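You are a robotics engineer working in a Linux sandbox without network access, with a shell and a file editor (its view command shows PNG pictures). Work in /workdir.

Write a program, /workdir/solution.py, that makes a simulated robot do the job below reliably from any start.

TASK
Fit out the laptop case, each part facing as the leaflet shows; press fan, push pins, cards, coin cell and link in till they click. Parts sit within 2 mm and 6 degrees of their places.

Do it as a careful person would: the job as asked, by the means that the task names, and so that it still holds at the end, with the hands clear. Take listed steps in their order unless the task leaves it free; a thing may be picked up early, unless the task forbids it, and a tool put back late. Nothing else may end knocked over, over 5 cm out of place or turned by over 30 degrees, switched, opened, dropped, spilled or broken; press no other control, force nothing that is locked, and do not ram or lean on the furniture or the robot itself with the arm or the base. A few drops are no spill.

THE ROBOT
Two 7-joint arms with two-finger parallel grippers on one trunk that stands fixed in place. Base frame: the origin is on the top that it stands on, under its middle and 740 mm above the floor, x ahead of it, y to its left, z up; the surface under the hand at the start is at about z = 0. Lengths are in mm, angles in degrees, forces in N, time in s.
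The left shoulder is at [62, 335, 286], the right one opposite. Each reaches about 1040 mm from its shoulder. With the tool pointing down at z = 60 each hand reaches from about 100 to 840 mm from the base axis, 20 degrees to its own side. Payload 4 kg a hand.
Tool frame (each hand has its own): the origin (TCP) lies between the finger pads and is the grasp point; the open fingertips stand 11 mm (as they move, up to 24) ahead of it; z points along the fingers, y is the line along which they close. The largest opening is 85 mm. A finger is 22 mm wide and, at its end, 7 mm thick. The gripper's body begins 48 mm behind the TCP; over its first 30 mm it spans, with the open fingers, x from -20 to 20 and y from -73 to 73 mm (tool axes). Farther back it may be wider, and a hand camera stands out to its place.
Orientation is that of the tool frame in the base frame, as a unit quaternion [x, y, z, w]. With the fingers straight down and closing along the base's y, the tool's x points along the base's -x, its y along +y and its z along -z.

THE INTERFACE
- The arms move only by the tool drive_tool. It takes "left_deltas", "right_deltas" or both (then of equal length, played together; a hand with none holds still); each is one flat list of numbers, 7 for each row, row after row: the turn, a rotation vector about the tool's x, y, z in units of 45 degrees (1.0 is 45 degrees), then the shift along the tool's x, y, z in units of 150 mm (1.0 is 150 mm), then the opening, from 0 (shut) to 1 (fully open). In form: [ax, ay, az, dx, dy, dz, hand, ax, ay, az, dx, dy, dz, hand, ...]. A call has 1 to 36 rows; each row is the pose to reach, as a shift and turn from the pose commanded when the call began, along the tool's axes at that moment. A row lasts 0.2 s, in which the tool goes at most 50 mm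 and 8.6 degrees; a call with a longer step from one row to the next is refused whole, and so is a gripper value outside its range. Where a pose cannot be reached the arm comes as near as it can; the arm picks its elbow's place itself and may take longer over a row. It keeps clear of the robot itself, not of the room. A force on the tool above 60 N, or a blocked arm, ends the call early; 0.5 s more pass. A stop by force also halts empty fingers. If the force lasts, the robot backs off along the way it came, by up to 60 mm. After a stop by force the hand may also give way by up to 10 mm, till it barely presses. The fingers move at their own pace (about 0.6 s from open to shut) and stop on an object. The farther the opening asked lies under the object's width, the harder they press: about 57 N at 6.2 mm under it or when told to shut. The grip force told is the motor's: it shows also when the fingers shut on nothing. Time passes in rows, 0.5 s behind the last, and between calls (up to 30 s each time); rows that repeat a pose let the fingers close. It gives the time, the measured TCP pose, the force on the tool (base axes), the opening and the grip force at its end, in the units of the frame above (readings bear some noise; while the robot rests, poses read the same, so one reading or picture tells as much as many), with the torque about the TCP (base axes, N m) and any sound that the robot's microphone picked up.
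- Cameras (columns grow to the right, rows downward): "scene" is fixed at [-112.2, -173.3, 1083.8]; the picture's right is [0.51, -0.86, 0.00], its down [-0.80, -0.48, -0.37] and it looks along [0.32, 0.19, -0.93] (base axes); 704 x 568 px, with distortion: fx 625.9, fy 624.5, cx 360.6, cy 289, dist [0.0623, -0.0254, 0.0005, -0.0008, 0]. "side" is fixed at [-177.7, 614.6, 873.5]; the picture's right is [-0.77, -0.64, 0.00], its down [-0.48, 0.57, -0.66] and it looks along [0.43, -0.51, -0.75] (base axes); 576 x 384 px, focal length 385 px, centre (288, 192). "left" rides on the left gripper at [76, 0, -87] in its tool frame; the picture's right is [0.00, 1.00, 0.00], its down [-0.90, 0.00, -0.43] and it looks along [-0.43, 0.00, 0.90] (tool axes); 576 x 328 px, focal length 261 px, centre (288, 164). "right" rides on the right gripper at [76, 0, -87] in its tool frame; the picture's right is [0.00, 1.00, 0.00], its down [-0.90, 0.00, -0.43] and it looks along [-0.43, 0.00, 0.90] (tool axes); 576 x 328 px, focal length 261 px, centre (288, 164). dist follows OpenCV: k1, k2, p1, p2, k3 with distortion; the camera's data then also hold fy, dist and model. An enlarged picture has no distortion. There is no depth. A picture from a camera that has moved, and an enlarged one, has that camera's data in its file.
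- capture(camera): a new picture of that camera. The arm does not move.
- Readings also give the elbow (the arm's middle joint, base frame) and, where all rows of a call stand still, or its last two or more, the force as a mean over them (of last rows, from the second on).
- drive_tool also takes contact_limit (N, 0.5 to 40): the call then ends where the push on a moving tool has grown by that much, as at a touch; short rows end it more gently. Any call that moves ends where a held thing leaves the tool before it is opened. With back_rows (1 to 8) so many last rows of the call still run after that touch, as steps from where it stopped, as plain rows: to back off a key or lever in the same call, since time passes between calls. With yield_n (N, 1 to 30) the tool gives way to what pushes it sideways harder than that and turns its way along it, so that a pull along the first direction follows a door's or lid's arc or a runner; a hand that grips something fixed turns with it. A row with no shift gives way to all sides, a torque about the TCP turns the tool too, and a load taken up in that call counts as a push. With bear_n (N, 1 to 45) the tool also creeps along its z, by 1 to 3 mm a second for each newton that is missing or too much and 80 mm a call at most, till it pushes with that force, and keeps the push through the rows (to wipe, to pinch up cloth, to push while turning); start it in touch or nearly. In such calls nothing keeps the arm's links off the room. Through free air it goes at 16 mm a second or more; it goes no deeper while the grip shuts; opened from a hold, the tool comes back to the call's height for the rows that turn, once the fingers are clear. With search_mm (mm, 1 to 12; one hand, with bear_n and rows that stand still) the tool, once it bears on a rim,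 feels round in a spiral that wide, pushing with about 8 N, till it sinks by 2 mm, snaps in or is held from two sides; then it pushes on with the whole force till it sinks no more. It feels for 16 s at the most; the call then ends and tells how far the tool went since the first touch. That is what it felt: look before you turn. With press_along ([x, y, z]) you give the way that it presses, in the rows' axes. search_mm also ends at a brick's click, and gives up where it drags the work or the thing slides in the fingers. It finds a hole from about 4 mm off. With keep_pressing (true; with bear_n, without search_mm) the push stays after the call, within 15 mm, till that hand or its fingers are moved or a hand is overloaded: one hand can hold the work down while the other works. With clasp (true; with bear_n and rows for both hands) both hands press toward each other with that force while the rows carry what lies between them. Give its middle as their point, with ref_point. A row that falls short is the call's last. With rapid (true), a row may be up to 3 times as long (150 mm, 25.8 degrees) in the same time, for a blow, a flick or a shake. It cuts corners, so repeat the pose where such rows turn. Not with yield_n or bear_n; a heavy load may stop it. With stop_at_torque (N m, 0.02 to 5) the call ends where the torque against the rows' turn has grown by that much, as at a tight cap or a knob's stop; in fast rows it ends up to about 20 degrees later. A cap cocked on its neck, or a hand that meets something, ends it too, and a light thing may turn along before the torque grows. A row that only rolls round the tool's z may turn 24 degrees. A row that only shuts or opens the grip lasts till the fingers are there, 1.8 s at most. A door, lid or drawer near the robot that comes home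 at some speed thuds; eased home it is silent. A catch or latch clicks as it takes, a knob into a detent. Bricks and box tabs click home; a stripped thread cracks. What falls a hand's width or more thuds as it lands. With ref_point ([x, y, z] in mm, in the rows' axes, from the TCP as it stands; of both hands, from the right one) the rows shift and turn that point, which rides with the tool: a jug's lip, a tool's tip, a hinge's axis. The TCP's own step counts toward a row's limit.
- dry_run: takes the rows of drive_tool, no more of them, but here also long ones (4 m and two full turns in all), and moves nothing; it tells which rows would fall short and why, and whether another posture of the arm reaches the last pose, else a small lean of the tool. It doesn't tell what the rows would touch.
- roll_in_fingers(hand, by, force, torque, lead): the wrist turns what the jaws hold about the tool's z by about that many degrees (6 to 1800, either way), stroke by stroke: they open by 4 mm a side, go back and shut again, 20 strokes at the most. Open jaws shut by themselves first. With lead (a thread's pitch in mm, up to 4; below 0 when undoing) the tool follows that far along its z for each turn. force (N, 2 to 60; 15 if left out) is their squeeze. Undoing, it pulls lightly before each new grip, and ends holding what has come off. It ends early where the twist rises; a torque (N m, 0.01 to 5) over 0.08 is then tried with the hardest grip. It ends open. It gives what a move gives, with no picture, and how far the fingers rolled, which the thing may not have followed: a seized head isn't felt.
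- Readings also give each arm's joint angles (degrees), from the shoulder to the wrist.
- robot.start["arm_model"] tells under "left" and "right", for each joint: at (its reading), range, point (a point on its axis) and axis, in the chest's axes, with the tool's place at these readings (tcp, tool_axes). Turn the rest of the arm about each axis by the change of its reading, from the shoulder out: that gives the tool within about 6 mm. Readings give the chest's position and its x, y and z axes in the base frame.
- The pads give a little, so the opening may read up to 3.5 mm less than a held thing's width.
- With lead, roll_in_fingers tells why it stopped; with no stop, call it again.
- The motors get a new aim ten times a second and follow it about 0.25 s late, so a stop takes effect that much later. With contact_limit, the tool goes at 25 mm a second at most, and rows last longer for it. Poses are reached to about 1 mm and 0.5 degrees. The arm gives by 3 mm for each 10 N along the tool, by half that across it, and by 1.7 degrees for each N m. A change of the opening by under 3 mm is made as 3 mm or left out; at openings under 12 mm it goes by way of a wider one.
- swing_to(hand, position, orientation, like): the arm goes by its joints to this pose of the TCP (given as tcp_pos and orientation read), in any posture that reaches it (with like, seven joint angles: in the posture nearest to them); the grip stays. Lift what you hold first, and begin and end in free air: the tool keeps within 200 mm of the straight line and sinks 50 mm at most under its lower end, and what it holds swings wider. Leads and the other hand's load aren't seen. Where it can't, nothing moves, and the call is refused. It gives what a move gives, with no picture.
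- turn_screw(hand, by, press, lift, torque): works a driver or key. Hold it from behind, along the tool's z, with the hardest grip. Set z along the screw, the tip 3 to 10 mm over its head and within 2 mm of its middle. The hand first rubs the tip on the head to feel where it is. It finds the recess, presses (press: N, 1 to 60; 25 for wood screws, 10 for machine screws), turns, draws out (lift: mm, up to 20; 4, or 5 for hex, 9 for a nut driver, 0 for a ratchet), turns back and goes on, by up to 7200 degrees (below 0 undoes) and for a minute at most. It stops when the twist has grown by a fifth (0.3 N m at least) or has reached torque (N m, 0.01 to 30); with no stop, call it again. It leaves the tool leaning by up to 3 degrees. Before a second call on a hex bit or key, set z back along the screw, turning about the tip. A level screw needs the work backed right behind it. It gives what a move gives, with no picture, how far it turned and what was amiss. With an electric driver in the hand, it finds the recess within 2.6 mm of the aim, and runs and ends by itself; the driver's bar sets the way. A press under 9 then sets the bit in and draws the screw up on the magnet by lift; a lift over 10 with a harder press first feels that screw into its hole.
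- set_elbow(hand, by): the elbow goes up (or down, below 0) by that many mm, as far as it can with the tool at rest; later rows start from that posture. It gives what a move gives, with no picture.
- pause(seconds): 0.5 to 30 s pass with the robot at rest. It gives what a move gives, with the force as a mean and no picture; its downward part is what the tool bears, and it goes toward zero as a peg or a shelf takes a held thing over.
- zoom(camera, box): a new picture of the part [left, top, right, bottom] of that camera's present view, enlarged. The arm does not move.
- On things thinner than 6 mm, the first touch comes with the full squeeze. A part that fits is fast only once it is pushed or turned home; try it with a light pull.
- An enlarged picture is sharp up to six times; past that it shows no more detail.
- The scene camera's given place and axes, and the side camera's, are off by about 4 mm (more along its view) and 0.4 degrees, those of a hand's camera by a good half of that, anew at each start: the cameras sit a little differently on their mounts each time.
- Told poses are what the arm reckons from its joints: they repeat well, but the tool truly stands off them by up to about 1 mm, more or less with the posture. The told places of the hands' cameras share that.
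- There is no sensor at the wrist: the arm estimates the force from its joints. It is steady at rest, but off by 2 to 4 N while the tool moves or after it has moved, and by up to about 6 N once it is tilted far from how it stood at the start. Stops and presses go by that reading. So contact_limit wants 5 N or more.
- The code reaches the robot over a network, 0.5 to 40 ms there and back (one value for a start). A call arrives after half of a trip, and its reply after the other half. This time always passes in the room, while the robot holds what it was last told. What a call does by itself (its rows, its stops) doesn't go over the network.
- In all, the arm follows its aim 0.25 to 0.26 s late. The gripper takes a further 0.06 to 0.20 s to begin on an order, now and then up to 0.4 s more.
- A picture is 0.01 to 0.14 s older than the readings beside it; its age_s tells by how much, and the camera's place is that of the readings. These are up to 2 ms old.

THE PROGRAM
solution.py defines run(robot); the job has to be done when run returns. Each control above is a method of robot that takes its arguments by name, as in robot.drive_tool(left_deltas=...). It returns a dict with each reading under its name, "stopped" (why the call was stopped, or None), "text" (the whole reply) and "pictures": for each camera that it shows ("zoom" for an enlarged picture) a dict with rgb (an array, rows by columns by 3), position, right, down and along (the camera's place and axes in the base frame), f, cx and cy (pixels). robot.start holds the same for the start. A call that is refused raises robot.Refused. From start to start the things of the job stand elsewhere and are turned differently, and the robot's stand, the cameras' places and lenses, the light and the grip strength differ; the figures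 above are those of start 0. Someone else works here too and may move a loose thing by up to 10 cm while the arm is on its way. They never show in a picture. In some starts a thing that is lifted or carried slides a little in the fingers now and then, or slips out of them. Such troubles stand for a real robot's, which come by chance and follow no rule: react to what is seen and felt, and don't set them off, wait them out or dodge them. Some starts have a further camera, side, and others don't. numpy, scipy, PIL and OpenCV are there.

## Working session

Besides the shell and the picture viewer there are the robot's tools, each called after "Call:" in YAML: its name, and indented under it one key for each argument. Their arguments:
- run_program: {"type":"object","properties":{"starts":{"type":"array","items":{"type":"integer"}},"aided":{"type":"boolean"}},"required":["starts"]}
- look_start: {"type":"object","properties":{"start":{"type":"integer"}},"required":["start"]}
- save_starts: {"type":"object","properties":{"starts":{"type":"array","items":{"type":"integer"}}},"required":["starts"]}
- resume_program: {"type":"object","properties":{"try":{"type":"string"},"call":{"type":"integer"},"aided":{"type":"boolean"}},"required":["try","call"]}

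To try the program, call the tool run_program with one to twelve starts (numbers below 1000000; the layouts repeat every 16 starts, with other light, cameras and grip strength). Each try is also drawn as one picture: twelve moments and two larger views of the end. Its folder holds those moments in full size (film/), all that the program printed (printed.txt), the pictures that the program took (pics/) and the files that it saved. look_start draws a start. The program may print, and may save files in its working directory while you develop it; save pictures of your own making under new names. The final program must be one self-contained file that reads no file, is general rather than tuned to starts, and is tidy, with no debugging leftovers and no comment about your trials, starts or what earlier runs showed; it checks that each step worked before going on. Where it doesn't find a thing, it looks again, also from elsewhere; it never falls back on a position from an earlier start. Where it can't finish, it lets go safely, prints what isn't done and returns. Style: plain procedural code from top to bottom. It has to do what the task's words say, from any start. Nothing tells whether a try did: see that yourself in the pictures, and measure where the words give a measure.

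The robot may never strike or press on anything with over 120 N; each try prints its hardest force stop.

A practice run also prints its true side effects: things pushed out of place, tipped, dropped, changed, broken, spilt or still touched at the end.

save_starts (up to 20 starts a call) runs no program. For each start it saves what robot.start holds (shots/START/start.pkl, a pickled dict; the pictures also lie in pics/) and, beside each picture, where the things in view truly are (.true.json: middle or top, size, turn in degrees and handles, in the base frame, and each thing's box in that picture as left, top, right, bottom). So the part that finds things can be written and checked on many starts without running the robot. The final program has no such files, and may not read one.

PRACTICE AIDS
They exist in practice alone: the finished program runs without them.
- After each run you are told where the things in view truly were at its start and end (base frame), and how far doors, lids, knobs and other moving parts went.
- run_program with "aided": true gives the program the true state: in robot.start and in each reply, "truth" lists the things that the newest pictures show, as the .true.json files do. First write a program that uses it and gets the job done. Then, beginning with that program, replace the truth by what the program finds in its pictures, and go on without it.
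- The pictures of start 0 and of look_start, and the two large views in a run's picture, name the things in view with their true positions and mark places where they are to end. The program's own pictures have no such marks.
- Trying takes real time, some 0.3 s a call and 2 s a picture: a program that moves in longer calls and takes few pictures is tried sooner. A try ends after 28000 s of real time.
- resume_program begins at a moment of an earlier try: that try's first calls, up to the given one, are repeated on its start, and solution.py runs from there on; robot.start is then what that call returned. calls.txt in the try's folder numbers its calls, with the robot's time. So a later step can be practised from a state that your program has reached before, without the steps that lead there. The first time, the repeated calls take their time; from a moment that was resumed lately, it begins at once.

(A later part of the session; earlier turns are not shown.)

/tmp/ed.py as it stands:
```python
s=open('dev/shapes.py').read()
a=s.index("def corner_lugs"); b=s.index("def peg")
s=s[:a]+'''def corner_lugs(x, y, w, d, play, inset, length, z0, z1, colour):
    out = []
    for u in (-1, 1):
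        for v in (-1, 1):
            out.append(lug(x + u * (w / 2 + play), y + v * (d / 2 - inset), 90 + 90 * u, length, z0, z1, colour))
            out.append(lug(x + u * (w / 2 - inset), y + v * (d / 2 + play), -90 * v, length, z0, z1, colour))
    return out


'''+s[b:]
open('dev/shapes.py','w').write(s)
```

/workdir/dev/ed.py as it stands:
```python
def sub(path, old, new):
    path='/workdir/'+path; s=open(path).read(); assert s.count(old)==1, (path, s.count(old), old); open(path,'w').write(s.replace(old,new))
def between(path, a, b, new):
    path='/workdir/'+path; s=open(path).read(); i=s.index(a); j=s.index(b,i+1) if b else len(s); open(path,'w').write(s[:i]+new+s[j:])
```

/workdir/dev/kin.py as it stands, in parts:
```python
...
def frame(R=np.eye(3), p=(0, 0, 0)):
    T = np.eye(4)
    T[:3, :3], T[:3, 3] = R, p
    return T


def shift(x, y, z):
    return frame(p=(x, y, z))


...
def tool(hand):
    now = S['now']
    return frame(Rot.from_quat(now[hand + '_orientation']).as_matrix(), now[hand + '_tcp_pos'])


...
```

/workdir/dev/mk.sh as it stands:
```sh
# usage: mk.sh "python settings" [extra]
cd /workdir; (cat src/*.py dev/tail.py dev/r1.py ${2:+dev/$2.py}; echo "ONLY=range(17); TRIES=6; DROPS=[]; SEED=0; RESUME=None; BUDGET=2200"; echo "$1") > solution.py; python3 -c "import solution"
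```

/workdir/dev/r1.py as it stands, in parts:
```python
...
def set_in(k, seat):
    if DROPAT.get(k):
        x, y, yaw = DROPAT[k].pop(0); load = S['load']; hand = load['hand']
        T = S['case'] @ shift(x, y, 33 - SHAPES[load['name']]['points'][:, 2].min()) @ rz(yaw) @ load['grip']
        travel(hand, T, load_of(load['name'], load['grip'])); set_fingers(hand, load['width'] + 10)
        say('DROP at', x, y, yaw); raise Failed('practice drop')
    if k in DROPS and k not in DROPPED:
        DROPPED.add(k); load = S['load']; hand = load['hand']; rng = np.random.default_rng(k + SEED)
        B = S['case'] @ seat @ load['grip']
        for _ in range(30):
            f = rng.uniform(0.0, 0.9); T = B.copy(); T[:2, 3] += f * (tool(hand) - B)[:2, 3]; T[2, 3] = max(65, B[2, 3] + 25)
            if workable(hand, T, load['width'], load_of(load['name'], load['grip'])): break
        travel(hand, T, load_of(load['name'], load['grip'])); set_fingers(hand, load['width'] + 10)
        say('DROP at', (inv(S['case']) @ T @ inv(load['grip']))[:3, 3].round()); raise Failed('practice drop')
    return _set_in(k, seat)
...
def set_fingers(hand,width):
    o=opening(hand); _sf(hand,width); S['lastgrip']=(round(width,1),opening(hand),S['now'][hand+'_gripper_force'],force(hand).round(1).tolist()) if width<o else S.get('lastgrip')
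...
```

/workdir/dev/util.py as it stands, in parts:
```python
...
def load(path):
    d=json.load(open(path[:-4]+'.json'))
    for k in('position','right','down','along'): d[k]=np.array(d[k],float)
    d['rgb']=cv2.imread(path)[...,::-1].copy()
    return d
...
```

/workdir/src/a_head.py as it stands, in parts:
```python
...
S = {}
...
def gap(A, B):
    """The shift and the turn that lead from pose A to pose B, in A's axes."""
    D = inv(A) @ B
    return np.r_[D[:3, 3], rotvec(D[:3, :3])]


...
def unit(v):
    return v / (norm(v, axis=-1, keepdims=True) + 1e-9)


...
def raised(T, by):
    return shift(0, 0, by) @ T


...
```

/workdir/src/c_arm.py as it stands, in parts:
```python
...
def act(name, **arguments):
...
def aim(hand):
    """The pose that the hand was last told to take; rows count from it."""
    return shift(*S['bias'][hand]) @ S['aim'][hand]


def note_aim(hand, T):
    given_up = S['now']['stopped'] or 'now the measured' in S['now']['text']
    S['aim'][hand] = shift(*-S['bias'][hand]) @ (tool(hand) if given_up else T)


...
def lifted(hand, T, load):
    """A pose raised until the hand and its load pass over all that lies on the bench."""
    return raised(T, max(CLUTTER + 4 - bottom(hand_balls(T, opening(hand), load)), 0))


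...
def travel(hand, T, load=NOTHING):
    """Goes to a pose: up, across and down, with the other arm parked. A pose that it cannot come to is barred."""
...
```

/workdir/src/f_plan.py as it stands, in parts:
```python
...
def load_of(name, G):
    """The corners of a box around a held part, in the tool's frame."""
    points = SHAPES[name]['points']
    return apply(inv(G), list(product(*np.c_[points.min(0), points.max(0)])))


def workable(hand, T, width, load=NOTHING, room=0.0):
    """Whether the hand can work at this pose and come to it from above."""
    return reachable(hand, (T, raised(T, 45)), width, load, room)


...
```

View /tmp/a.png

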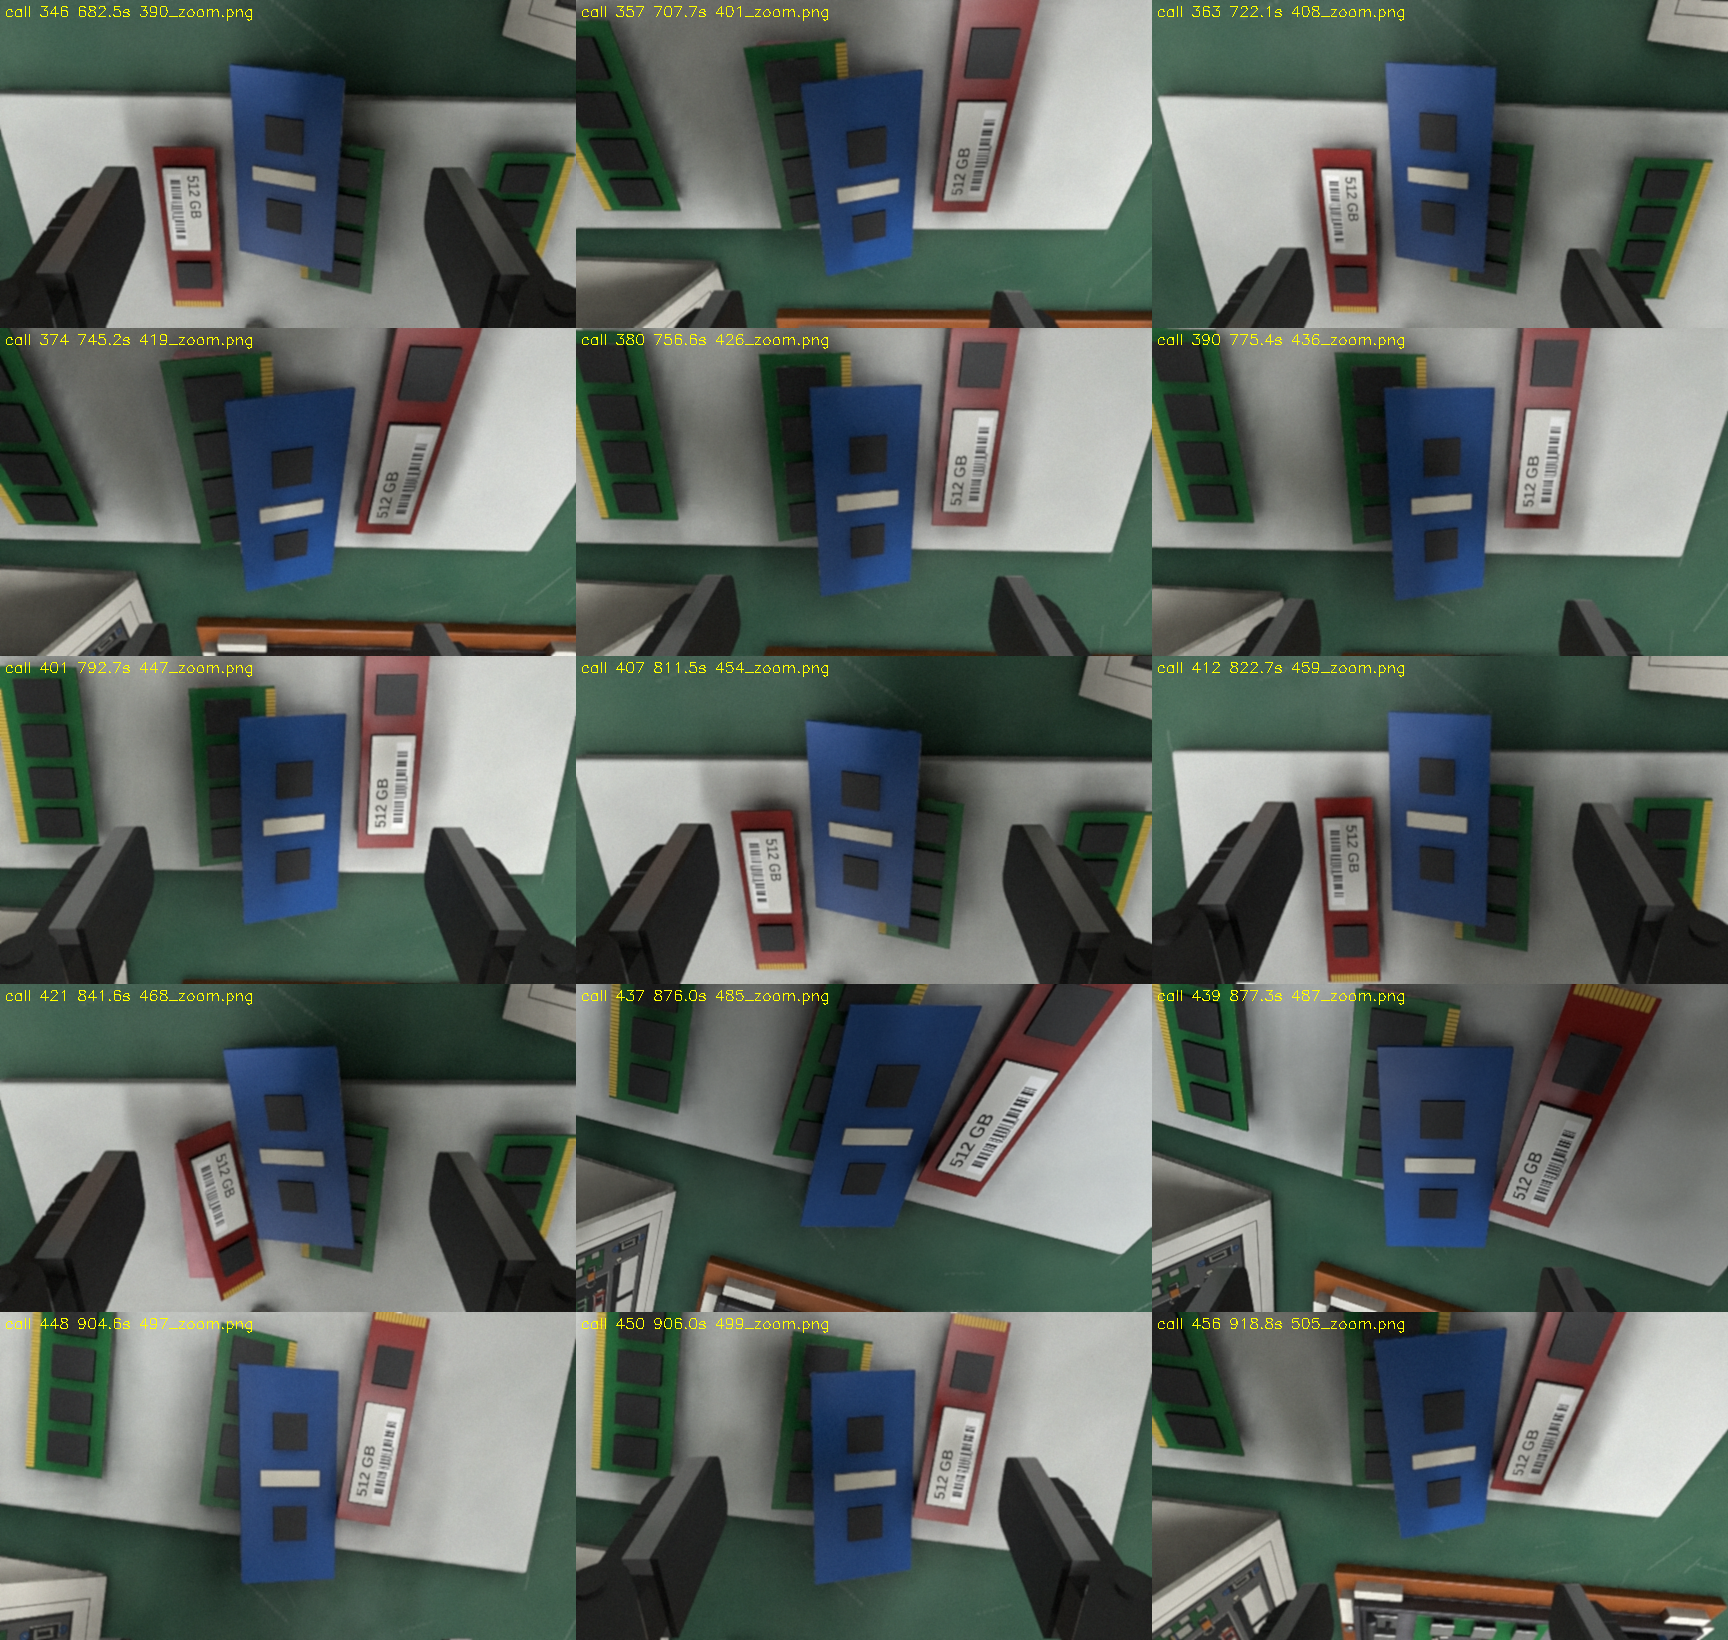

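```bash
cd /workdir; ls runs | tr '\n' ' '; echo; for d in runs/*; do f=$d/log.txt; [ -f $f ] || f=$d/printed.txt; n=$(grep -c -i -E "slipped|stopped on the way|left the tool|leaves the tool|lost" $f 2>/dev/null); s=$(grep -c "======" $f); dr=$(grep -c "DROP at" $f); echo -n "$(basename $d):$s/$n/$dr "; done; echo; grep -h -i -E "left the|slip" runs/*/log.txt | cut -c1-220 | head -30
```

```text
002_start0 003_start0 005_start0 006_start0 006_start1 006_start5 007_start0 008_start0 008_start5 009_start4 009_start5 010_start0 010_start10 010_start2 010_start3 010_start4 010_start5 011_start3 012_start3 013_start13 014_start13 015_start3 016_start3 017_start0 017_start10 018_start10 019_start0 019_start10 019_start4 020_start0 021_start17 021_start18 021_start19 021_start21 021_start22 021_start23 022_start18 023_start18 024_start23 025_start23 026_start18 027_start11 027_start12 027_start14 027_start15 027_start8 027_start9 028_start11 029_start15 030_start28 030_start33 030_start35 030_start38 030_start39 030_start45 031_start28 032_start28 033_start28 034_start26 034_start32 034_start34 034_start36 034_start37 034_start44 034_start51 034_start54 035_start103 035_start104 035_start105 035_start107 035_start113 036_start104 037_start104 038_start120 038_start61 039_start200 039_start201 039_start202 039_start203 039_start204 
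002_start0:0/0/0 003_start0:0/0/0 005_start0:0/0/0 006_start0:0/0/0 006_start1:0/0/0 006_start5:0/0/0 007_start0:0/0/0 008_start0:0/0/0 008_start5:0/0/0 009_start4:0/0/0 009_start5:0/0/0 010_start0:0/0/0 010_start10:0/0/0 010_start2:0/0/0 010_start3:0/0/0 010_start4:0/0/0 010_start5:0/0/0 011_start3:0/0/0 012_start3:0/0/0 013_start13:17/3/0 014_start13:8/3/0 015_start3:0/2/0 016_start3:0/0/0 017_start0:19/2/0 017_start10:18/3/0 018_start10:0/0/0 019_start0:18/3/0 019_start10:17/1/0 019_start4:17/8/0 020_start0:0/0/0 021_start17:0/0/0 021_start18:14/0/0 021_start19:0/0/0 021_start21:18/1/0 021_start22:19/0/0 021_start23:11/0/0 022_start18:0/0/0 023_start18:2/0/0 024_start23:0/0/0 025_start23:0/0/0 026_start18:2/0/0 027_start11:18/4/0 027_start12:19/0/0 027_start14:17/0/0 027_start15:17/3/0 027_start8:17/0/0 027_start9:17/2/0 028_start11:2/1/0 029_start15:0/0/0 030_start28:6/2/0 030_start33:17/4/0 030_start35:21/0/0 030_start38:19/0/0 030_start39:17/6/0 030_start45:17/0/0 031_start28:1/2/0 032_start28:2/0/0 033_start28:1/0/4 034_start26:17/2/0 034_start32:17/0/0 034_start34:17/0/0 034_start36:17/0/0 034_start37:17/0/0 034_start44:17/0/0 034_start51:17/6/0 034_start54:17/1/0 035_start103:0/0/0 035_start104:0/1/0 035_start105:0/0/0 035_start107:0/1/0 035_start113:0/0/0 036_start104:2/0/0 037_start104:0/0/0 038_start120:18/1/0 038_start61:17/1/0 039_start200:0/0/0 039_start201:0/0/0 039_start202:0/0/0 039_start203:0/1/0 039_start204:0/0/0 
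[668] swing_to  [253.09 175.59  57.59] [-0.2, 1.1, -1.0] stopped (left hand): the held thing left the tool; the commanded pose is now the measured one
[964] drive_tool  [ 373.01 -438.94   38.61] [-1.5, 0.2, 0.3] stopped in row 3 (right hand): the held thing left the tool; the commanded pose is now the measured one
[975] failed: the part slipped out
[451] swing_to  [189.37 490.71  60.69] [0.7, 0.7, 0.8] stopped (left hand): the held thing left the tool; the commanded pose is now the measured one
[497] swing_to  [270.87 241.58  65.02] [0.9, 0.1, 1.8] stopped (left hand): the held thing left the tool; the commanded pose is now the measured one
[1159] swing_to  [381.01 104.13  57.29] [0.7, -0.1, 2.1] stopped (left hand): the held thing left the tool; the commanded pose is now the measured one
[1829] swing_to  [355.99 323.95  72.91] [-0.2, -0.6, 2.3] stopped (left hand): the held thing left the tool; the commanded pose is now the measured one
[306] drive_tool  [120.45  96.13  55.99] [-0.6, 0.0, -1.5] stopped in row 4 (right hand): the held thing left the tool; the commanded pose is now the measured one
[315] drive_tool  [239.34 358.61  61.14] [-0.9, 2.3, 1.2] stopped in row 2 (right hand): the held thing left the tool; the commanded pose is now the measured one
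[986] swing_to  [ 313.57 -115.51   56.79] [0.0, -1.9, 1.6] stopped (left hand): the held thing left the tool; the commanded pose is now the measured one
[876] swing_to  [ 369.65 -373.78   58.77] [-1.1, -1.9, 1.0] stopped (right hand): the held thing left the tool; the commanded pose is now the measured one
[1343] drive_tool  [ 218.88 -201.69   46.23] [0.5, -0.2, 0.7] stopped in row 2 (left hand): the held thing left the tool; the commanded pose is now the measured one
[1041] swing_to  [328.63 180.33  54.93] [-0.1, 0.8, 2.1] stopped (left hand): the held thing left the tool; the commanded pose is now the measured one
[413] drive_tool  [267.12 363.2   32.94] [0.0, -1.2, 0.9] stopped in row 2 (left hand): the held thing left the tool; the commanded pose is now the measured one
[406] swing_to  [326.05 -39.5   57.56] [-0.7, 1.0, -1.0] stopped (right hand): the held thing left the tool; the commanded pose is now the measured one
[728] swing_to  [432.49 131.99  67.14] [0.3, 0.3, -0.8] stopped (right hand): the held thing left the tool; the commanded pose is now the measured one
[980] swing_to  [306.86 -14.18  57.58] [-0.9, 1.3, -0.1] stopped (right hand): the held thing left the tool; the commanded pose is now the measured one
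[415] drive_tool  [118.18 170.02  48.11] [1.6, -0.4, 2.9] stopped in row 3 (left hand): the held thing left the tool; the commanded pose is now the measured one
[740] swing_to  [ 333.11 -302.65   57.75] [-2.8, 2.7, -0.3] stopped (right hand): the held thing left the tool; the commanded pose is now the measured one
[864] drive_tool  [ 117.43 -141.92   49.27] [0.5, -0.1, 1.1] stopped in row 2 (left hand): the held thing left the tool; the commanded pose is now the measured one
[405] swing_to  [333.19 -50.91  56.93] [-0.5, -0.1, -1.1] stopped (right hand): the held thing left the tool; the commanded pose is now the measured one
[906] swing_to  [361.43  70.14  58.3 ] [-1.1, 1.9, 1.0] stopped (right hand): the held thing left the tool; the commanded pose is now the measured one
[730] swing_to  [ 366.44 -509.32   79.42] [-0.5, -1.8, 0.8] stopped (right hand): the held thing left the tool; the commanded pose is now the measured one
[865] drive_tool  [ 349.75 -292.9    58.94] [0.0, 0.4, -0.1] stopped in row 2 (right hand): the held thing left the tool; the commanded pose is now the measured one
[961] swing_to  [ 380.93 -118.63   58.31] [0.9, -0.6, -0.4] stopped (right hand): the held thing left the tool; the commanded pose is now the measured one
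[878] drive_tool  [327.41 492.33  46.57] [0.4, 0.8, 1.7] stopped in row 2 (left hand): the held thing left the tool; the commanded pose is now the measured one
[1404] drive_tool  [ 280.23 -135.21   42.22] [3.7, 0.7, 3.7] heard: snap | stopped in row 2 (left hand): the held thing left the tool; the commanded pose is now the measured one
[1104] drive_tool  [ 370.72 -141.05   53.36] [-1.5, -0.9, 2.5] stopped in row 2 (right hand): the held thing left the tool; the commanded pose is now the measured one
```

```bash
cd /workdir; grep -h -B3 "^\[[0-9]*\] press" runs/038_start120/log.txt | grep -E "lower|press" | cut -c1-200 | head -40; grep -h "PLAN" runs/*/log.txt | grep -E "\(([12]), " | cut -c1-150 | head -30
```

```text
[568] lower short -0.2 lat [-0.02  0.21] F [1.8, -1.6, 0.2] False
[568] DROP weak press
[570] press left False
[581] lower short -0.55 lat [0.1  0.72] F [1.6, -0.1, 0.7] False
[581] DROP weak press
[582] press left False
[593] lower short -0.33 lat [0.21 0.04] F [3.8, -1.3, 1.1] False
[593] DROP weak press
[594] press left False
[633] lower short -0.0 lat [-0.13  0.41] F [2.3, -0.3, 1.8] False
[644] press left True [ 0  0 10]@[-0.1 -0.1 -0.7] [ 0  2 17]@[-0.1 -0.1 -0.9] [-1  3 23]@[-0.1 -0.1 -1. ] [-3  2 24]@[-0.2  0.4 -1.9]SNAP
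[788] lower short -0.02 lat [ 0.5 -0.4] F [-1.1, -2.7, -0.6] False
[798] press right True [-1 -2  8]@[ 0.5 -0.   1. ] [-2 -3 13]@[ 0.3  0.3 -0. ]SNAP
[881] lower short 0.44 lat [-0.51 -0.17] F [0.1, -2.6, -0.5] False
[883] DROP weak press
[886] press right False
[896] lower short 0.4 lat [-0.22 -0.2 ] F [1.0, -1.5, -0.8] False
[898] DROP weak press
[901] press right False
[910] lower short -0.06 lat [ 0.09 -0.03] F [0.0, -2.4, 1.0] False
[912] DROP weak press
[915] press right False
[968] lower short -0.07 lat [ 0.43 -0.05] F [1.0, -1.8, 0.6] False
[973] press left True
[1028] lower short 0.58 lat [ 0.43 -0.28] F [-0.2, -2.5, 2.5] False
[1028] DROP weak press
[1030] press right False
[1042] lower short 0.92 lat [0.3  0.32] F [-0.9, -0.8, 3.1] False
[1042] DROP weak press
[1043] press right False
[1056] lower short 0.52 lat [ 0.12 -0.16] F [-1.2, -2.8, 3.3] False
[1056] DROP weak press
[1057] press right False
[1110] lower short -0.4 lat [-0.25 -0.16] F [1.9, -1.3, 0.0] False
[1129] press left True [ 2 -1  6]@[-0.  -0.5 -0.7] [-1  3 32]@[ 0.1 -0.6 -1.3] [-1  4 34]@[ 0.1 -0.7 -1.3] [ 0  3 35]@[-0.5 -0.4 -2.4]SNAP
[1261] lower short -0.2 lat [ 0.1  -0.12] F [1.9, -0.4, 2.1] False
[1281] press left True [1 0 5]@[ 0.2 -0.4 -0.3] [-1  5 36]@[ 0.1 -0.5 -1.1] [-1  4 38]@[ 0.  -0.4 -1.2] [ 0  5 41]@[-0.4 -0.  -2.2]SNAP
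[1350] lower short 1.29 lat [-0.06 -0.02] F [0.3, -1.4, 3.8] False
[1350] DROP weak press
[1352] press right False
[1154] PLAN right tilt 22 cost 5.29 (1, 0, True) rise 0.0 spread 8.0 
[299] PLAN right tilt 15 cost 14.16 (1, 0, True) rise 0.0 spread 8.0 ('stage', array([109., 171.]))
[1095] PLAN left tilt 12 cost 5.11 (1, 0, True) rise 1.6 spread 8.0 
[1244] PLAN right tilt 14 cost 2.84 (1, 0, True) rise 0.0 spread 8.0 
[1066] PLAN right tilt 0 cost 1.62 (1, 0, True) rise 0.0 spread 8.0 
[1120] PLAN right tilt 15 cost 4.57 (1, 0, True) rise 0.0 spread 8.0 
[1271] PLAN right tilt 15 cost 4.29 (1, 0, True) rise 0.0 spread 8.0 
[1031] PLAN left tilt 8 cost 3.03 (1, 0, True) rise 0.6 spread 8.0 
[431] PLAN right tilt 15 cost 15.86 (1, 0, True) rise 0.0 spread 8.0 ('stage', array([109., 170.]))
[568] PLAN left tilt 34 cost 3.91 (1, 0, True) rise 0.0 spread 8.0 
[603] PLAN left tilt 0 cost 3.06 (1, 0, True) rise 0.0 spread 8.0 
[644] PLAN left tilt 12 cost 3.06 (1, 0, True) rise 0.0 spread 8.0 
[1027] PLAN right tilt 1 cost 2.95 (1, 0, True) rise 0.0 spread 8.0 
[952] PLAN right tilt 0 cost 1.63 (1, 0, True) rise 0.0 spread 8.0 
[1008] PLAN right tilt 22 cost 5.28 (1, 0, True) rise 0.0 spread 8.0 
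[1117] PLAN right tilt 31 cost 2.83 (1, 0, True) rise 0.0 spread 8.0 
[602] PLAN left tilt 30 cost 18.71 (1, 0, True) rise 0.0 spread 8.0 ('stage', array([ 86., 507.]))
[230] PLAN left tilt 8 cost 6.09 (1, 0, True) rise 0.6 spread 8.0 
[1444] PLAN right tilt 15 cost 4.29 (1, 0, True) rise 0.0 spread 8.0 
[365] PLAN left tilt 0 cost 13.13 (1, 0, True) rise 0.0 spread 8.0 ('stage', array([496., 204.]))
```

```bash
cd /workdir; python3 - <<'E'
exec(open('/workdir/dev/ed.py').read())
sub('/workdir/dev/r1.py', """            f = rng.uniform(0.0, 0.9); T = B.copy(); T[:2, 3] += f * (tool(hand) - B)[:2, 3]; T[2, 3] = max(65, B[2, 3] + 25)
            if workable(hand, T, load['width'], load_of(load['name'], load['grip'])): break
        travel(hand, T, load_of(load['name'], load['grip'])); set_fingers(hand, load['width'] + 10)
""", """            f = rng.uniform(0.1, 1.0); way = (tool(hand) - B)[:3, 3] * (1, 1, 0); L = load_of(load['name'], load['grip'])
            T = raised(lifted(hand, shift(*f * way) @ (B if rng.random() < .5 else frame(tool(hand)[:3, :3], B[:3, 3])), L), rng.uniform(0, 12)); v = -unit(way) * rng.uniform(0, 28)
            if workable(hand, T, load['width'], L) and workable(hand, shift(*3 * v) @ T, load['width'], L): break
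        travel(hand, T, L); A = aim(hand); g0, g1 = S['grip'][hand], min((load['width'] + 10) / 85, 1)
        rows = [float(x) for j in (1, 2, 3, 3) for d in [gap(A, shift(*j * v) @ A)] for x in (0, 0, 0, *d[:3] / 150, g1)]
        act('drive_tool', **{hand + '_deltas': rows}); S['grip'][hand] = g1; note_aim(hand, shift(*3 * v) @ A); set_fingers(hand, load['width'] + 10)
""")
sub('/workdir/dev/r1.py', "rng = np.random.default_rng(k + SEED)", "rng = np.random.default_rng(k + SEED + int(abs(S['case'][0, 3]) * 1000))")
E
cat dev/q.sh dev/pl.sh; bash dev/mk.sh "TRIES=10; BUDGET=5200; DROPS=range(17)"
```

```text
#!/bin/bash
# short log: only what is unusual
for d in /workdir/runs/$1*; do n=$(basename $d); echo "== $n $(tail -1 $d/log.txt | cut -c1-60)"
python3 - $d/log.txt <<'P'
import re,sys
step=''
for l in open(sys.argv[1]):
    l=re.sub(r' +',' ',re.sub(r'stops so far: \d+, the hardest at \d+ N','',l.strip())).replace('[ ','[')
    if '======' in l: step=l; continue
    show=any(w in l for w in ('failed','GAVE','Error','File','EASE','changes','DROP','RIVAL','stage','seated','thud','force')) and 'act FAILED' not in l
    m=re.search(r'lower short (\S+)',l); show|=bool(m) and float(m[1])>1.8
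    m=re.search(r'locate \d+ \w+ (\S+)',l); show|=bool(m) and float(m[1])<0.62
    m=re.search(r'CHECK \d+ (None|\[(\S+) (\S+) (\S+?) ?\])',l); show|=bool(m) and (m[1]=='None' or float(m[2])>1.2 or float(m[3])>2.6 or float(m[4])>3.3)
    show|=' press ' in l and 'True' not in l or 'astray' in l and '[]' not in l
    m=re.search(r'rise (\S+)',l); show|=bool(m) and float(m[1])>1
    if show:
        if step: print(step); step=''
        print('  ',l[:170])
P
done
#!/bin/bash
d=$(ls -d /workdir/runs/$1* | head -1); f=$d/log.txt; [ -f $f ] || f=$d/printed.txt
sed 's/stops so far: [0-9]*, the hardest at [0-9]* N//; s/head pan, tilt: \[[^]]*\]//; s/  */ /g; s/\[ /[/g' $f | grep -v "^\[[0-9]*\] \(swing_to\|drive_tool\) \[[^a-z]*\] *$" | grep -v "^\.\?$" | grep -v "^\[[0-9]*\] case \[[^a-z]*$" | grep -v STATE | cut -c1-${2:-190}
Traceback (most recent call last):
  File "<stdin>", line 2, in <module>
  File "<string>", line 2, in sub
FileNotFoundError: [Errno 2] No such file or directory: '/workdir//workdir/dev/r1.py'
```

```bash
cd /workdir; cat dev/ed.py; python3 - <<'E'
exec(open('/workdir/dev/ed.py').read())
sub('dev/r1.py', """            f = rng.uniform(0.0, 0.9); T = B.copy(); T[:2, 3] += f * (tool(hand) - B)[:2, 3]; T[2, 3] = max(65, B[2, 3] + 25)
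            if workable(hand, T, load['width'], load_of(load['name'], load['grip'])): break
        travel(hand, T, load_of(load['name'], load['grip'])); set_fingers(hand, load['width'] + 10)
""", """            f = rng.uniform(0.1, 1.0); way = (tool(hand) - B)[:3, 3] * (1, 1, 0); L = load_of(load['name'], load['grip'])
            T = raised(lifted(hand, shift(*f * way) @ (B if rng.random() < .5 else frame(tool(hand)[:3, :3], B[:3, 3])), L), rng.uniform(0, 12)); v = -unit(way) * rng.uniform(0, 28)
            if workable(hand, T, load['width'], L) and workable(hand, shift(*3 * v) @ T, load['width'], L): break
        travel(hand, T, L); A = aim(hand); g0, g1 = S['grip'][hand], min((load['width'] + 10) / 85, 1)
        rows = [float(x) for j in (1, 2, 3, 3) for d in [gap(A, shift(*j * v) @ A)] for x in (0, 0, 0, *d[:3] / 150, g1)]
        act('drive_tool', **{hand + '_deltas': rows}); S['grip'][hand] = g1; note_aim(hand, shift(*3 * v) @ A); set_fingers(hand, load['width'] + 10)
""")
sub('dev/r1.py', "rng = np.random.default_rng(k + SEED)", "rng = np.random.default_rng(k + SEED + int(abs(S['case'][0, 3]) * 1000))")
E
bash dev/mk.sh "TRIES=8; BUDGET=5200; DROPS=range(17)"
```

```text
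def sub(path, old, new):
    path='/workdir/'+path; s=open(path).read(); assert s.count(old)==1, (path, s.count(old), old); open(path,'w').write(s.replace(old,new))
def between(path, a, b, new):
    path='/workdir/'+path; s=open(path).read(); i=s.index(a); j=s.index(b,i+1) if b else len(s); open(path,'w').write(s[:i]+new+s[j:])
```

Call:
run_program:
  starts: [203,202,6,7,16,29]
  aided: true

```text
start 203: the program ran to its end; ended at 5202 s after 2063 calls; force stops 0; side effects: none; picture: runs/040_start203/film.png
truly, at the start (base frame, mm): blue touchpad board middle [464.0, -242.0, 15.0], turned -90.0 degrees; long battery pack middle [397.0, 442.0, 16.0], turned -81.0 degrees; laptop speaker middle [189.0, 501.0, 18.0], turned -81.0 degrees; lid hinge middle [240.0, 358.0, 18.0], turned -81.0 degrees; laptop speaker middle [198.0, 446.0, 18.0], turned -81.0 degrees; lid hinge middle [187.0, 349.0, 18.0], turned -81.0 degrees; copper heat sink middle [303.0, 472.0, 16.0], turned -81.0 degrees; green port board middle [442.0, -376.0, 17.0], turned -90.0 degrees; cooling fan middle [323.0, 353.0, 18.0], turned -81.0 degrees; push pin middle [43.0, -212.0, 6.0], turned -59.0 degrees; push pin middle [296.0, -302.0, 12.0], turned 6.0 degrees; green memory module middle [395.0, -235.0, 15.0], turned -90.0 degrees; green memory module middle [331.0, -235.0, 15.0], turned 90.0 degrees; red storage card middle [269.0, -241.0, 15.0], turned -90.0 degrees; coin cell middle [346.0, -391.0, 15.0], turned -90.0 degrees; radio card middle [346.0, -329.0, 15.0], turned -90.0 degrees
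truly, at the end (base frame, mm): blue touchpad board middle [464.0, -242.0, 15.0], turned -90.0 degrees; long battery pack middle [397.0, 442.0, 16.0], turned -81.0 degrees; laptop speaker middle [170.0, 185.0, 16.0], turned -90.0 degrees; lid hinge middle [247.0, 165.0, 16.0], turned 91.0 degrees; laptop speaker middle [174.0, 258.0, 5.0], turned 88.0 degrees; lid hinge middle [187.0, 349.0, 18.0], turned -81.0 degrees; copper heat sink middle [303.0, 472.0, 16.0], turned -81.0 degrees; green port board middle [442.0, -376.0, 17.0], turned -90.0 degrees; cooling fan middle [323.0, 353.0, 18.0], turned -81.0 degrees; push pin middle [43.0, -212.0, 6.0], turned -59.0 degrees; green memory module middle [395.0, -235.0, 15.0], turned -90.0 degrees; green memory module middle [331.0, -235.0, 15.0], turned 90.0 degrees; red storage card middle [269.0, -241.0, 15.0], turned -90.0 degrees; coin cell middle [346.0, -391.0, 15.0], turned -90.0 degrees; radio card middle [346.0, -329.0, 15.0], turned -90.0 degrees; orange link connector middle [286.0, -359.0, 16.0], turned -90.0 degrees
^^^^^^^^^^^^^^^^^^^^^^^^^^^^^^^^^^^^^^^^^^^^^^^^^^^^^^^^^^^^^^^^
        orientation=Rotation.from_matrix(pose[:3, :3]).as_quat().tolist())
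        ^^^^^^^^^^^^^^^^^^^^^^^^^^^^^^^^^^^^^^^^^^^^^^^^^^^^^^^^^^^^^^^^^^
  File "solution.py", line 1972, in g
    after(r, *a, **k); return r
    ~~~~~^^^^^^^^^^^^
  File "solution.py", line 2054, in _count
    if r['clock'] > BUDGET: raise RuntimeError('out of time')
                            ^^^^^^^^^^^^^^^^^^^^^^^^^^^^^^^^^
RuntimeError: out of time

start 202: the program ran to its end; ended at 5202 s after 2143 calls; force stops 0; side effects: none; picture: runs/040_start202/film.png
truly, at the start (base frame, mm): blue touchpad board middle [432.0, -144.0, 15.0], turned -104.0 degrees; long battery pack middle [352.0, 562.0, 16.0], turned -99.0 degrees; laptop speaker middle [173.0, 683.0, 18.0], turned -99.0 degrees; lid hinge middle [177.0, 530.0, 18.0], turned -99.0 degrees; laptop speaker middle [164.0, 628.0, 18.0], turned -99.0 degrees; lid hinge middle [123.0, 539.0, 18.0], turned -99.0 degrees; copper heat sink middle [507.0, 533.0, 6.0], turned 81.0 degrees; green port board middle [377.0, -268.0, 17.0], turned -104.0 degrees; cooling fan middle [254.0, 500.0, 18.0], turned -99.0 degrees; green memory module middle [368.0, -119.0, 15.0], turned -104.0 degrees; green memory module middle [306.0, -103.0, 15.0], turned 76.0 degrees; red storage card middle [244.0, -93.0, 15.0], turned -104.0 degrees; coin cell middle [280.0, -257.0, 15.0], turned -104.0 degrees; radio card middle [296.0, -197.0, 15.0], turned -104.0 degrees; orange link connector middle [230.0, -212.0, 16.0], turned -104.0 degrees; leaflet middle [531.0, 234.0, 133.0], turned -88.0 degrees
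truly, at the end (base frame, mm): blue touchpad board middle [39.0, 148.0, 2.0], turned 180.0 degrees; long battery pack middle [352.0, 562.0, 16.0], turned -99.0 degrees; laptop speaker middle [170.0, 340.0, 16.0], turned -102.0 degrees; lid hinge middle [327.0, 322.0, 16.0], turned -90.0 degrees; laptop speaker middle [170.0, 66.0, 16.0], turned -90.0 degrees; lid hinge middle [163.0, 237.0, 16.0], turned 49.0 degrees; copper heat sink middle [396.0, 399.0, 6.0], turned 86.0 degrees; green port board middle [264.0, 75.0, 17.0], turned -90.0 degrees; cooling fan middle [254.0, 324.0, 16.0], turned -90.0 degrees; green memory module middle [368.0, -119.0, 15.0], turned -104.0 degrees; green memory module middle [306.0, -103.0, 15.0], turned 76.0 degrees; red storage card middle [244.0, -93.0, 15.0], turned -104.0 degrees; coin cell middle [280.0, -257.0, 15.0], turned -104.0 degrees; radio card middle [296.0, -197.0, 15.0], turned -104.0 degrees; orange link connector middle [230.0, -212.0, 16.0], turned -104.0 degrees; bare laptop case middle [236.0, 200.0, 14.0], turned -90.0 degrees
^^^^^^^^^^^^^^^^^^^^^^^^^^^^^^^^^^^^^^^^^^^^^^^^^^^^^^^^^^^^^^^^
        orientation=Rotation.from_matrix(pose[:3, :3]).as_quat().tolist())
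        ^^^^^^^^^^^^^^^^^^^^^^^^^^^^^^^^^^^^^^^^^^^^^^^^^^^^^^^^^^^^^^^^^^
  File "solution.py", line 1972, in g
    after(r, *a, **k); return r
    ~~~~~^^^^^^^^^^^^
  File "solution.py", line 2054, in _count
    if r['clock'] > BUDGET: raise RuntimeError('out of time')
                            ^^^^^^^^^^^^^^^^^^^^^^^^^^^^^^^^^
RuntimeError: out of time

start 6: the program ran to its end; ended at 2563 s after 1386 calls; force stops 0; side effects: none; picture: runs/040_start6/film.png
truly, at the start (base frame, mm): blue touchpad board middle [491.0, -192.0, 15.0], turned -91.0 degrees; long battery pack middle [415.0, 454.0, 16.0], turned -94.0 degrees; laptop speaker middle [226.0, 559.0, 18.0], turned -94.0 degrees; lid hinge middle [243.0, 408.0, 18.0], turned -94.0 degrees; laptop speaker middle [222.0, 503.0, 18.0], turned -94.0 degrees; lid hinge middle [189.0, 411.0, 18.0], turned -94.0 degrees; copper heat sink middle [330.0, 504.0, 16.0], turned -94.0 degrees; green port board middle [465.0, -326.0, 17.0], turned -91.0 degrees; cooling fan middle [322.0, 384.0, 18.0], turned -94.0 degrees; push pin middle [464.0, -415.0, 6.0], turned -111.0 degrees; push pin middle [231.0, -288.0, 12.0], turned -165.0 degrees; green memory module middle [422.0, -183.0, 15.0], turned -91.0 degrees; green memory module middle [358.0, -182.0, 15.0], turned 89.0 degrees; red storage card middle [296.0, -186.0, 15.0], turned -91.0 degrees; coin cell middle [369.0, -338.0, 15.0], turned -91.0 degrees; radio card middle [370.0, -276.0, 15.0], turned -91.0 degrees
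truly, at the end (base frame, mm): blue touchpad board middle [220.0, 101.0, 13.0], turned -90.0 degrees; long battery pack middle [219.0, 95.0, 19.0], turned -90.0 degrees; laptop speaker middle [220.0, 235.0, 16.0], turned -90.0 degrees; lid hinge middle [377.0, 222.0, 16.0], turned -90.0 degrees; laptop speaker middle [220.0, -34.0, 16.0], turned -90.0 degrees; lid hinge middle [377.0, -21.0, 16.0], turned -90.0 degrees; copper heat sink middle [346.0, 196.0, 17.0], turned -90.0 degrees; green port board middle [313.0, -24.0, 17.0], turned -90.0 degrees; cooling fan middle [303.0, 224.0, 16.0], turned -90.0 degrees; push pin middle [368.0, 158.0, 21.0], turned -119.0 degrees; push pin middle [322.0, 158.0, 21.0], turned -136.0 degrees; green memory module middle [359.0, 82.0, 17.0], turned -90.0 degrees; green memory module middle [313.0, 82.0, 17.0], turned -90.0 degrees; red storage card middle [273.0, 92.0, 17.0], turned -90.0 degrees; coin cell middle [279.0, 162.0, 17.0], turned -90.0 degrees; radio card middle [324.0, -17.0, 19.0], turned -90.0 degrees
all parts are in

start 7: the program ran to its end; ended at 5200 s after 2084 calls; force stops 0; side effects: none; picture: runs/040_start7/film.png
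truly, at the start (base frame, mm): blue touchpad board middle [438.0, -171.0, 15.0], turned -92.0 degrees; long battery pack middle [391.0, 414.0, 16.0], turned -90.0 degrees; laptop speaker middle [195.0, 505.0, 18.0], turned -90.0 degrees; lid hinge middle [222.0, 355.0, 18.0], turned -90.0 degrees; laptop speaker middle [195.0, 449.0, 18.0], turned -90.0 degrees; lid hinge middle [168.0, 355.0, 18.0], turned -90.0 degrees; copper heat sink middle [129.0, 622.0, 6.0], turned -166.0 degrees; green port board middle [409.0, -304.0, 17.0], turned -92.0 degrees; cooling fan middle [303.0, 338.0, 18.0], turned -90.0 degrees; push pin middle [329.0, -414.0, 6.0], turned -141.0 degrees; push pin middle [119.0, -160.0, 6.0], turned -30.0 degrees; green memory module middle [369.0, -160.0, 15.0], turned -92.0 degrees; green memory module middle [305.0, -158.0, 15.0], turned 88.0 degrees; red storage card middle [243.0, -161.0, 15.0], turned -92.0 degrees; coin cell middle [313.0, -314.0, 15.0], turned -92.0 degrees; radio card middle [315.0, -252.0, 15.0], turned -92.0 degrees
truly, at the end (base frame, mm): blue touchpad board middle [438.0, -171.0, 15.0], turned -92.0 degrees; long battery pack middle [391.0, 414.0, 16.0], turned -90.0 degrees; laptop speaker middle [224.0, 287.0, 11.0], turned -93.0 degrees; lid hinge middle [222.0, 355.0, 18.0], turned -90.0 degrees; laptop speaker middle [220.0, 234.0, 16.0], turned -90.0 degrees; lid hinge middle [168.0, 355.0, 18.0], turned -90.0 degrees; copper heat sink middle [129.0, 622.0, 6.0], turned -166.0 degrees; green port board middle [409.0, -304.0, 17.0], turned -92.0 degrees; cooling fan middle [303.0, 338.0, 18.0], turned -90.0 degrees; push pin middle [119.0, -160.0, 6.0], turned -30.0 degrees; green memory module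 middle [369.0, -160.0, 15.0], turned -92.0 degrees; green memory module middle [305.0, -158.0, 15.0], turned 88.0 degrees; red storage card middle [243.0, -161.0, 15.0], turned -92.0 degrees; coin cell middle [313.0, -314.0, 15.0], turned -92.0 degrees; radio card middle [315.0, -252.0, 15.0], turned -92.0 degrees; orange link connector middle [254.0, -280.0, 16.0], turned -92.0 degrees
^^^^^^^^^^^^^^^^^^^^^^^^^^^^^^^^^^^^^^^^^^^^^^^^^^^^^^^^^^^^^^^^
        orientation=Rotation.from_matrix(pose[:3, :3]).as_quat().tolist())
        ^^^^^^^^^^^^^^^^^^^^^^^^^^^^^^^^^^^^^^^^^^^^^^^^^^^^^^^^^^^^^^^^^^
  File "solution.py", line 1972, in g
    after(r, *a, **k); return r
    ~~~~~^^^^^^^^^^^^
  File "solution.py", line 2054, in _count
    if r['clock'] > BUDGET: raise RuntimeError('out of time')
                            ^^^^^^^^^^^^^^^^^^^^^^^^^^^^^^^^^
RuntimeError: out of time

start 16: the program ran to its end; ended at 2358 s after 1259 calls; force stops 0; side effects: none; picture: runs/040_start16/film.png
truly, at the start (base frame, mm): blue touchpad board middle [419.0, -238.0, 15.0], turned -88.0 degrees; long battery pack middle [410.0, 402.0, 16.0], turned -92.0 degrees; laptop speaker middle [218.0, 501.0, 18.0], turned -92.0 degrees; lid hinge middle [240.0, 350.0, 18.0], turned -92.0 degrees; laptop speaker middle [216.0, 445.0, 18.0], turned -92.0 degrees; lid hinge middle [186.0, 352.0, 18.0], turned -92.0 degrees; copper heat sink middle [6.0, 153.0, 6.0], turned 76.0 degrees; green port board middle [400.0, -373.0, 17.0], turned -88.0 degrees; cooling fan middle [319.0, 329.0, 18.0], turned -92.0 degrees; push pin middle [391.0, -96.0, 6.0], turned 44.0 degrees; push pin middle [380.0, -427.0, 6.0], turned -64.0 degrees; green memory module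 middle [349.0, -232.0, 15.0], turned -88.0 degrees; green memory module middle [285.0, -234.0, 15.0], turned 92.0 degrees; red storage card middle [224.0, -242.0, 15.0], turned -88.0 degrees; coin cell middle [304.0, -390.0, 15.0], turned -88.0 degrees; radio card middle [302.0, -328.0, 15.0], turned -88.0 degrees
truly, at the end (base frame, mm): blue touchpad board middle [169.0, 49.0, 13.0], turned -90.0 degrees; long battery pack middle [169.0, 44.0, 19.0], turned -90.0 degrees; laptop speaker middle [170.0, -85.0, 16.0], turned -90.0 degrees; lid hinge middle [327.0, 171.0, 16.0], turned -90.0 degrees; laptop speaker middle [170.0, 183.0, 16.0], turned -90.0 degrees; lid hinge middle [327.0, -73.0, 16.0], turned -90.0 degrees; copper heat sink middle [295.0, 146.0, 17.0], turned -90.0 degrees; green port board middle [264.0, -76.0, 17.0], turned -90.0 degrees; cooling fan middle [253.0, 174.0, 16.0], turned -90.0 degrees; push pin middle [318.0, 108.0, 21.0], turned -24.0 degrees; push pin middle [272.0, 108.0, 21.0], turned -152.0 degrees; green memory module middle [263.0, 32.0, 17.0], turned -90.0 degrees; green memory module middle [309.0, 32.0, 17.0], turned -90.0 degrees; red storage card middle [223.0, 42.0, 17.0], turned -90.0 degrees; coin cell middle [229.0, 112.0, 17.0], turned -90.0 degrees; radio card middle [275.0, -69.0, 19.0], turned -90.0 degrees
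all parts are in

start 29: the program ran to its end; ended at 2321 s after 1199 calls; force stops 0; side effects: none; picture: runs/040_start29/film.png
truly, at the start (base frame, mm): blue touchpad board middle [440.0, -468.0, 15.0], turned -90.0 degrees; long battery pack middle [337.0, 125.0, 16.0], turned -95.0 degrees; laptop speaker middle [150.0, 235.0, 18.0], turned -95.0 degrees; lid hinge middle [164.0, 83.0, 18.0], turned -95.0 degrees; laptop speaker middle [145.0, 179.0, 18.0], turned -95.0 degrees; lid hinge middle [110.0, 88.0, 18.0], turned -95.0 degrees; copper heat sink middle [253.0, 177.0, 16.0], turned -95.0 degrees; green port board middle [417.0, -602.0, 17.0], turned -90.0 degrees; cooling fan middle [242.0, 57.0, 18.0], turned -95.0 degrees; push pin middle [438.0, -713.0, 6.0], turned -7.0 degrees; green memory module middle [371.0, -460.0, 15.0], turned -90.0 degrees; green memory module middle [307.0, -460.0, 15.0], turned 90.0 degrees; red storage card middle [245.0, -466.0, 15.0], turned -90.0 degrees; coin cell middle [321.0, -616.0, 15.0], turned -90.0 degrees; radio card middle [321.0, -554.0, 15.0], turned -90.0 degrees; orange link connector middle [261.0, -584.0, 16.0], turned -90.0 degrees
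truly, at the end (base frame, mm): blue touchpad board middle [219.0, -200.0, 13.0], turned -90.0 degrees; long battery pack middle [219.0, -207.0, 19.0], turned -90.0 degrees; laptop speaker middle [220.0, -334.0, 16.0], turned -90.0 degrees; lid hinge middle [377.0, -322.0, 16.0], turned -89.0 degrees; laptop speaker middle [220.0, -66.0, 16.0], turned -90.0 degrees; lid hinge middle [377.0, -79.0, 16.0], turned -90.0 degrees; copper heat sink middle [346.0, -105.0, 17.0], turned -90.0 degrees; green port board middle [314.0, -326.0, 17.0], turned -90.0 degrees; cooling fan middle [303.0, -77.0, 16.0], turned -90.0 degrees; push pin middle [322.0, -143.0, 21.0], turned -165.0 degrees; push pin middle [368.0, -143.0, 21.0], turned 104.0 degrees; green memory module middle [359.0, -219.0, 17.0], turned -90.0 degrees; green memory module middle [313.0, -219.0, 17.0], turned -90.0 degrees; red storage card middle [273.0, -209.0, 17.0], turned -90.0 degrees; coin cell middle [279.0, -139.0, 17.0], turned -89.0 degrees; radio card middle [325.0, -319.0, 19.0], turned -90.0 degrees
all parts are in
```

```bash
cd /workdir; for s in 203 202 7; do echo "=== $s"; grep -E "======|DROP|GAVE|failed" runs/040_start$s/log.txt | grep -v "practice drop" | cut -c1-110 | head -60; done
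```

```text
=== 203
[144] ====== 0 speaker
[209] DROP at [-181.  -60.   45.]
[369] ====== 1 speaker
[560] failed impossible
[902] failed: no speaker was found within reach
[948] failed impossible
[1250] failed impossible
[1485] failed: no speaker was found within reach
[2088] failed: no speaker was found within reach
[2831] failed: no speaker was found within reach
[3589] failed: no speaker was found within reach
[3666] failed: there is no second view
[4295] failed: no speaker was found within reach
[4981] failed impossible
[5076] failed: no speaker was found within reach
[5076] GAVE UP 1
[5076] ====== 2 hinge
[5124] failed: there is no second view
[5196] DROP at [-114.   17.   43.]
    say('======', k, STEPS[k][0]); dump(f'{k}b' if seated else k); r = _do_step(k, seated)
=== 202
[144] ====== 0 speaker
[212] DROP at [-187.  -65.   44.]
[293] failed: the part did not go into its seat
[295] failed: there is nowhere to lay the part down
[295] failed: there is nowhere to lay the part down
[295] failed: there is nowhere to lay the part down
[295] failed: there is nowhere to lay the part down
[295] failed: there is nowhere to lay the part down
[295] failed: there is nowhere to lay the part down
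[295] GAVE UP 0
[295] failed: there is nowhere to lay the part down
[295] failed: there is nowhere to lay the part down
[295] ====== 1 speaker
[498] DROP at [ 80. -52.  36.]
[555] ====== 2 hinge
[658] DROP at [-21. -87.  44.]
[696] pick failed grip 39.7 (np.float64(37.2), 37.2, 0.1, [-1.0, -0.2, 3.1])
[696] failed: the grip did not take
[790] ====== 3 hinge
[916] pick failed grip 39.7 (np.float64(37.2), 37.6, 0.7, [1.6, 0.8, 2.2])
[916] failed: the grip did not take
[931] pick failed grip 39.7 (np.float64(37.2), 38.0, 0.7, [2.1, -0.4, 5.1])
[931] failed: the grip did not take
[1060] failed impossible
[1172] failed impossible
[1345] failed: no hinge was found within reach
[1685] failed impossible
[1947] failed impossible
[1960] failed impossible
[1960] failed: no hinge was found within reach
[2442] failed: no hinge was found within reach
[2949] failed impossible
[3062] failed: no hinge was found within reach
[3244] failed impossible
[3453] failed impossible
[3568] failed: no hinge was found within reach
[3696] failed impossible
[3835] failed impossible
[4124] failed: no hinge was found within reach
[4124] GAVE UP 3
[4124] ====== 4 port
[4175] DROP at [192.  51.  45.]
[4229] ====== 5 touchpad
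[4277] DROP at [ 35. -38.  38.]
[4347] failed: the part slipped out
[4423] failed: the part did not go into its seat
[4473] failed: the part slipped out
[4530] failed: the part slipped out
[4606] failed: the part cannot be lined up
[4659] failed: the part slipped out
[4728] failed: the part cannot be lined up
[4728] GAVE UP 5
[4741] ====== 6 fan
[4779] DROP at [-265.   18.   45.]
[4855] ====== 7 sink
[4895] DROP at [-240.  172.   50.]
    say('======', k, STEPS[k][0]); dump(f'{k}b' if seated else k); r = _do_step(k, seated)
=== 7
[131] ====== 0 speaker
[194] DROP at [-187.  -70.   39.]
[343] ====== 1 speaker
[467] failed impossible
[894] failed: no speaker was found within reach
[1430] failed: no speaker was found within reach
[1472] failed impossible
[1839] failed impossible
[2145] failed: no speaker was found within reach
[2767] failed: no speaker was found within reach
[3421] failed: no speaker was found within reach
[4306] failed: no speaker was found within reach
[5085] failed: no speaker was found within reach
    say('======', k, STEPS[k][0]); dump(f'{k}b' if seated else k); r = _do_step(k, seated)
```

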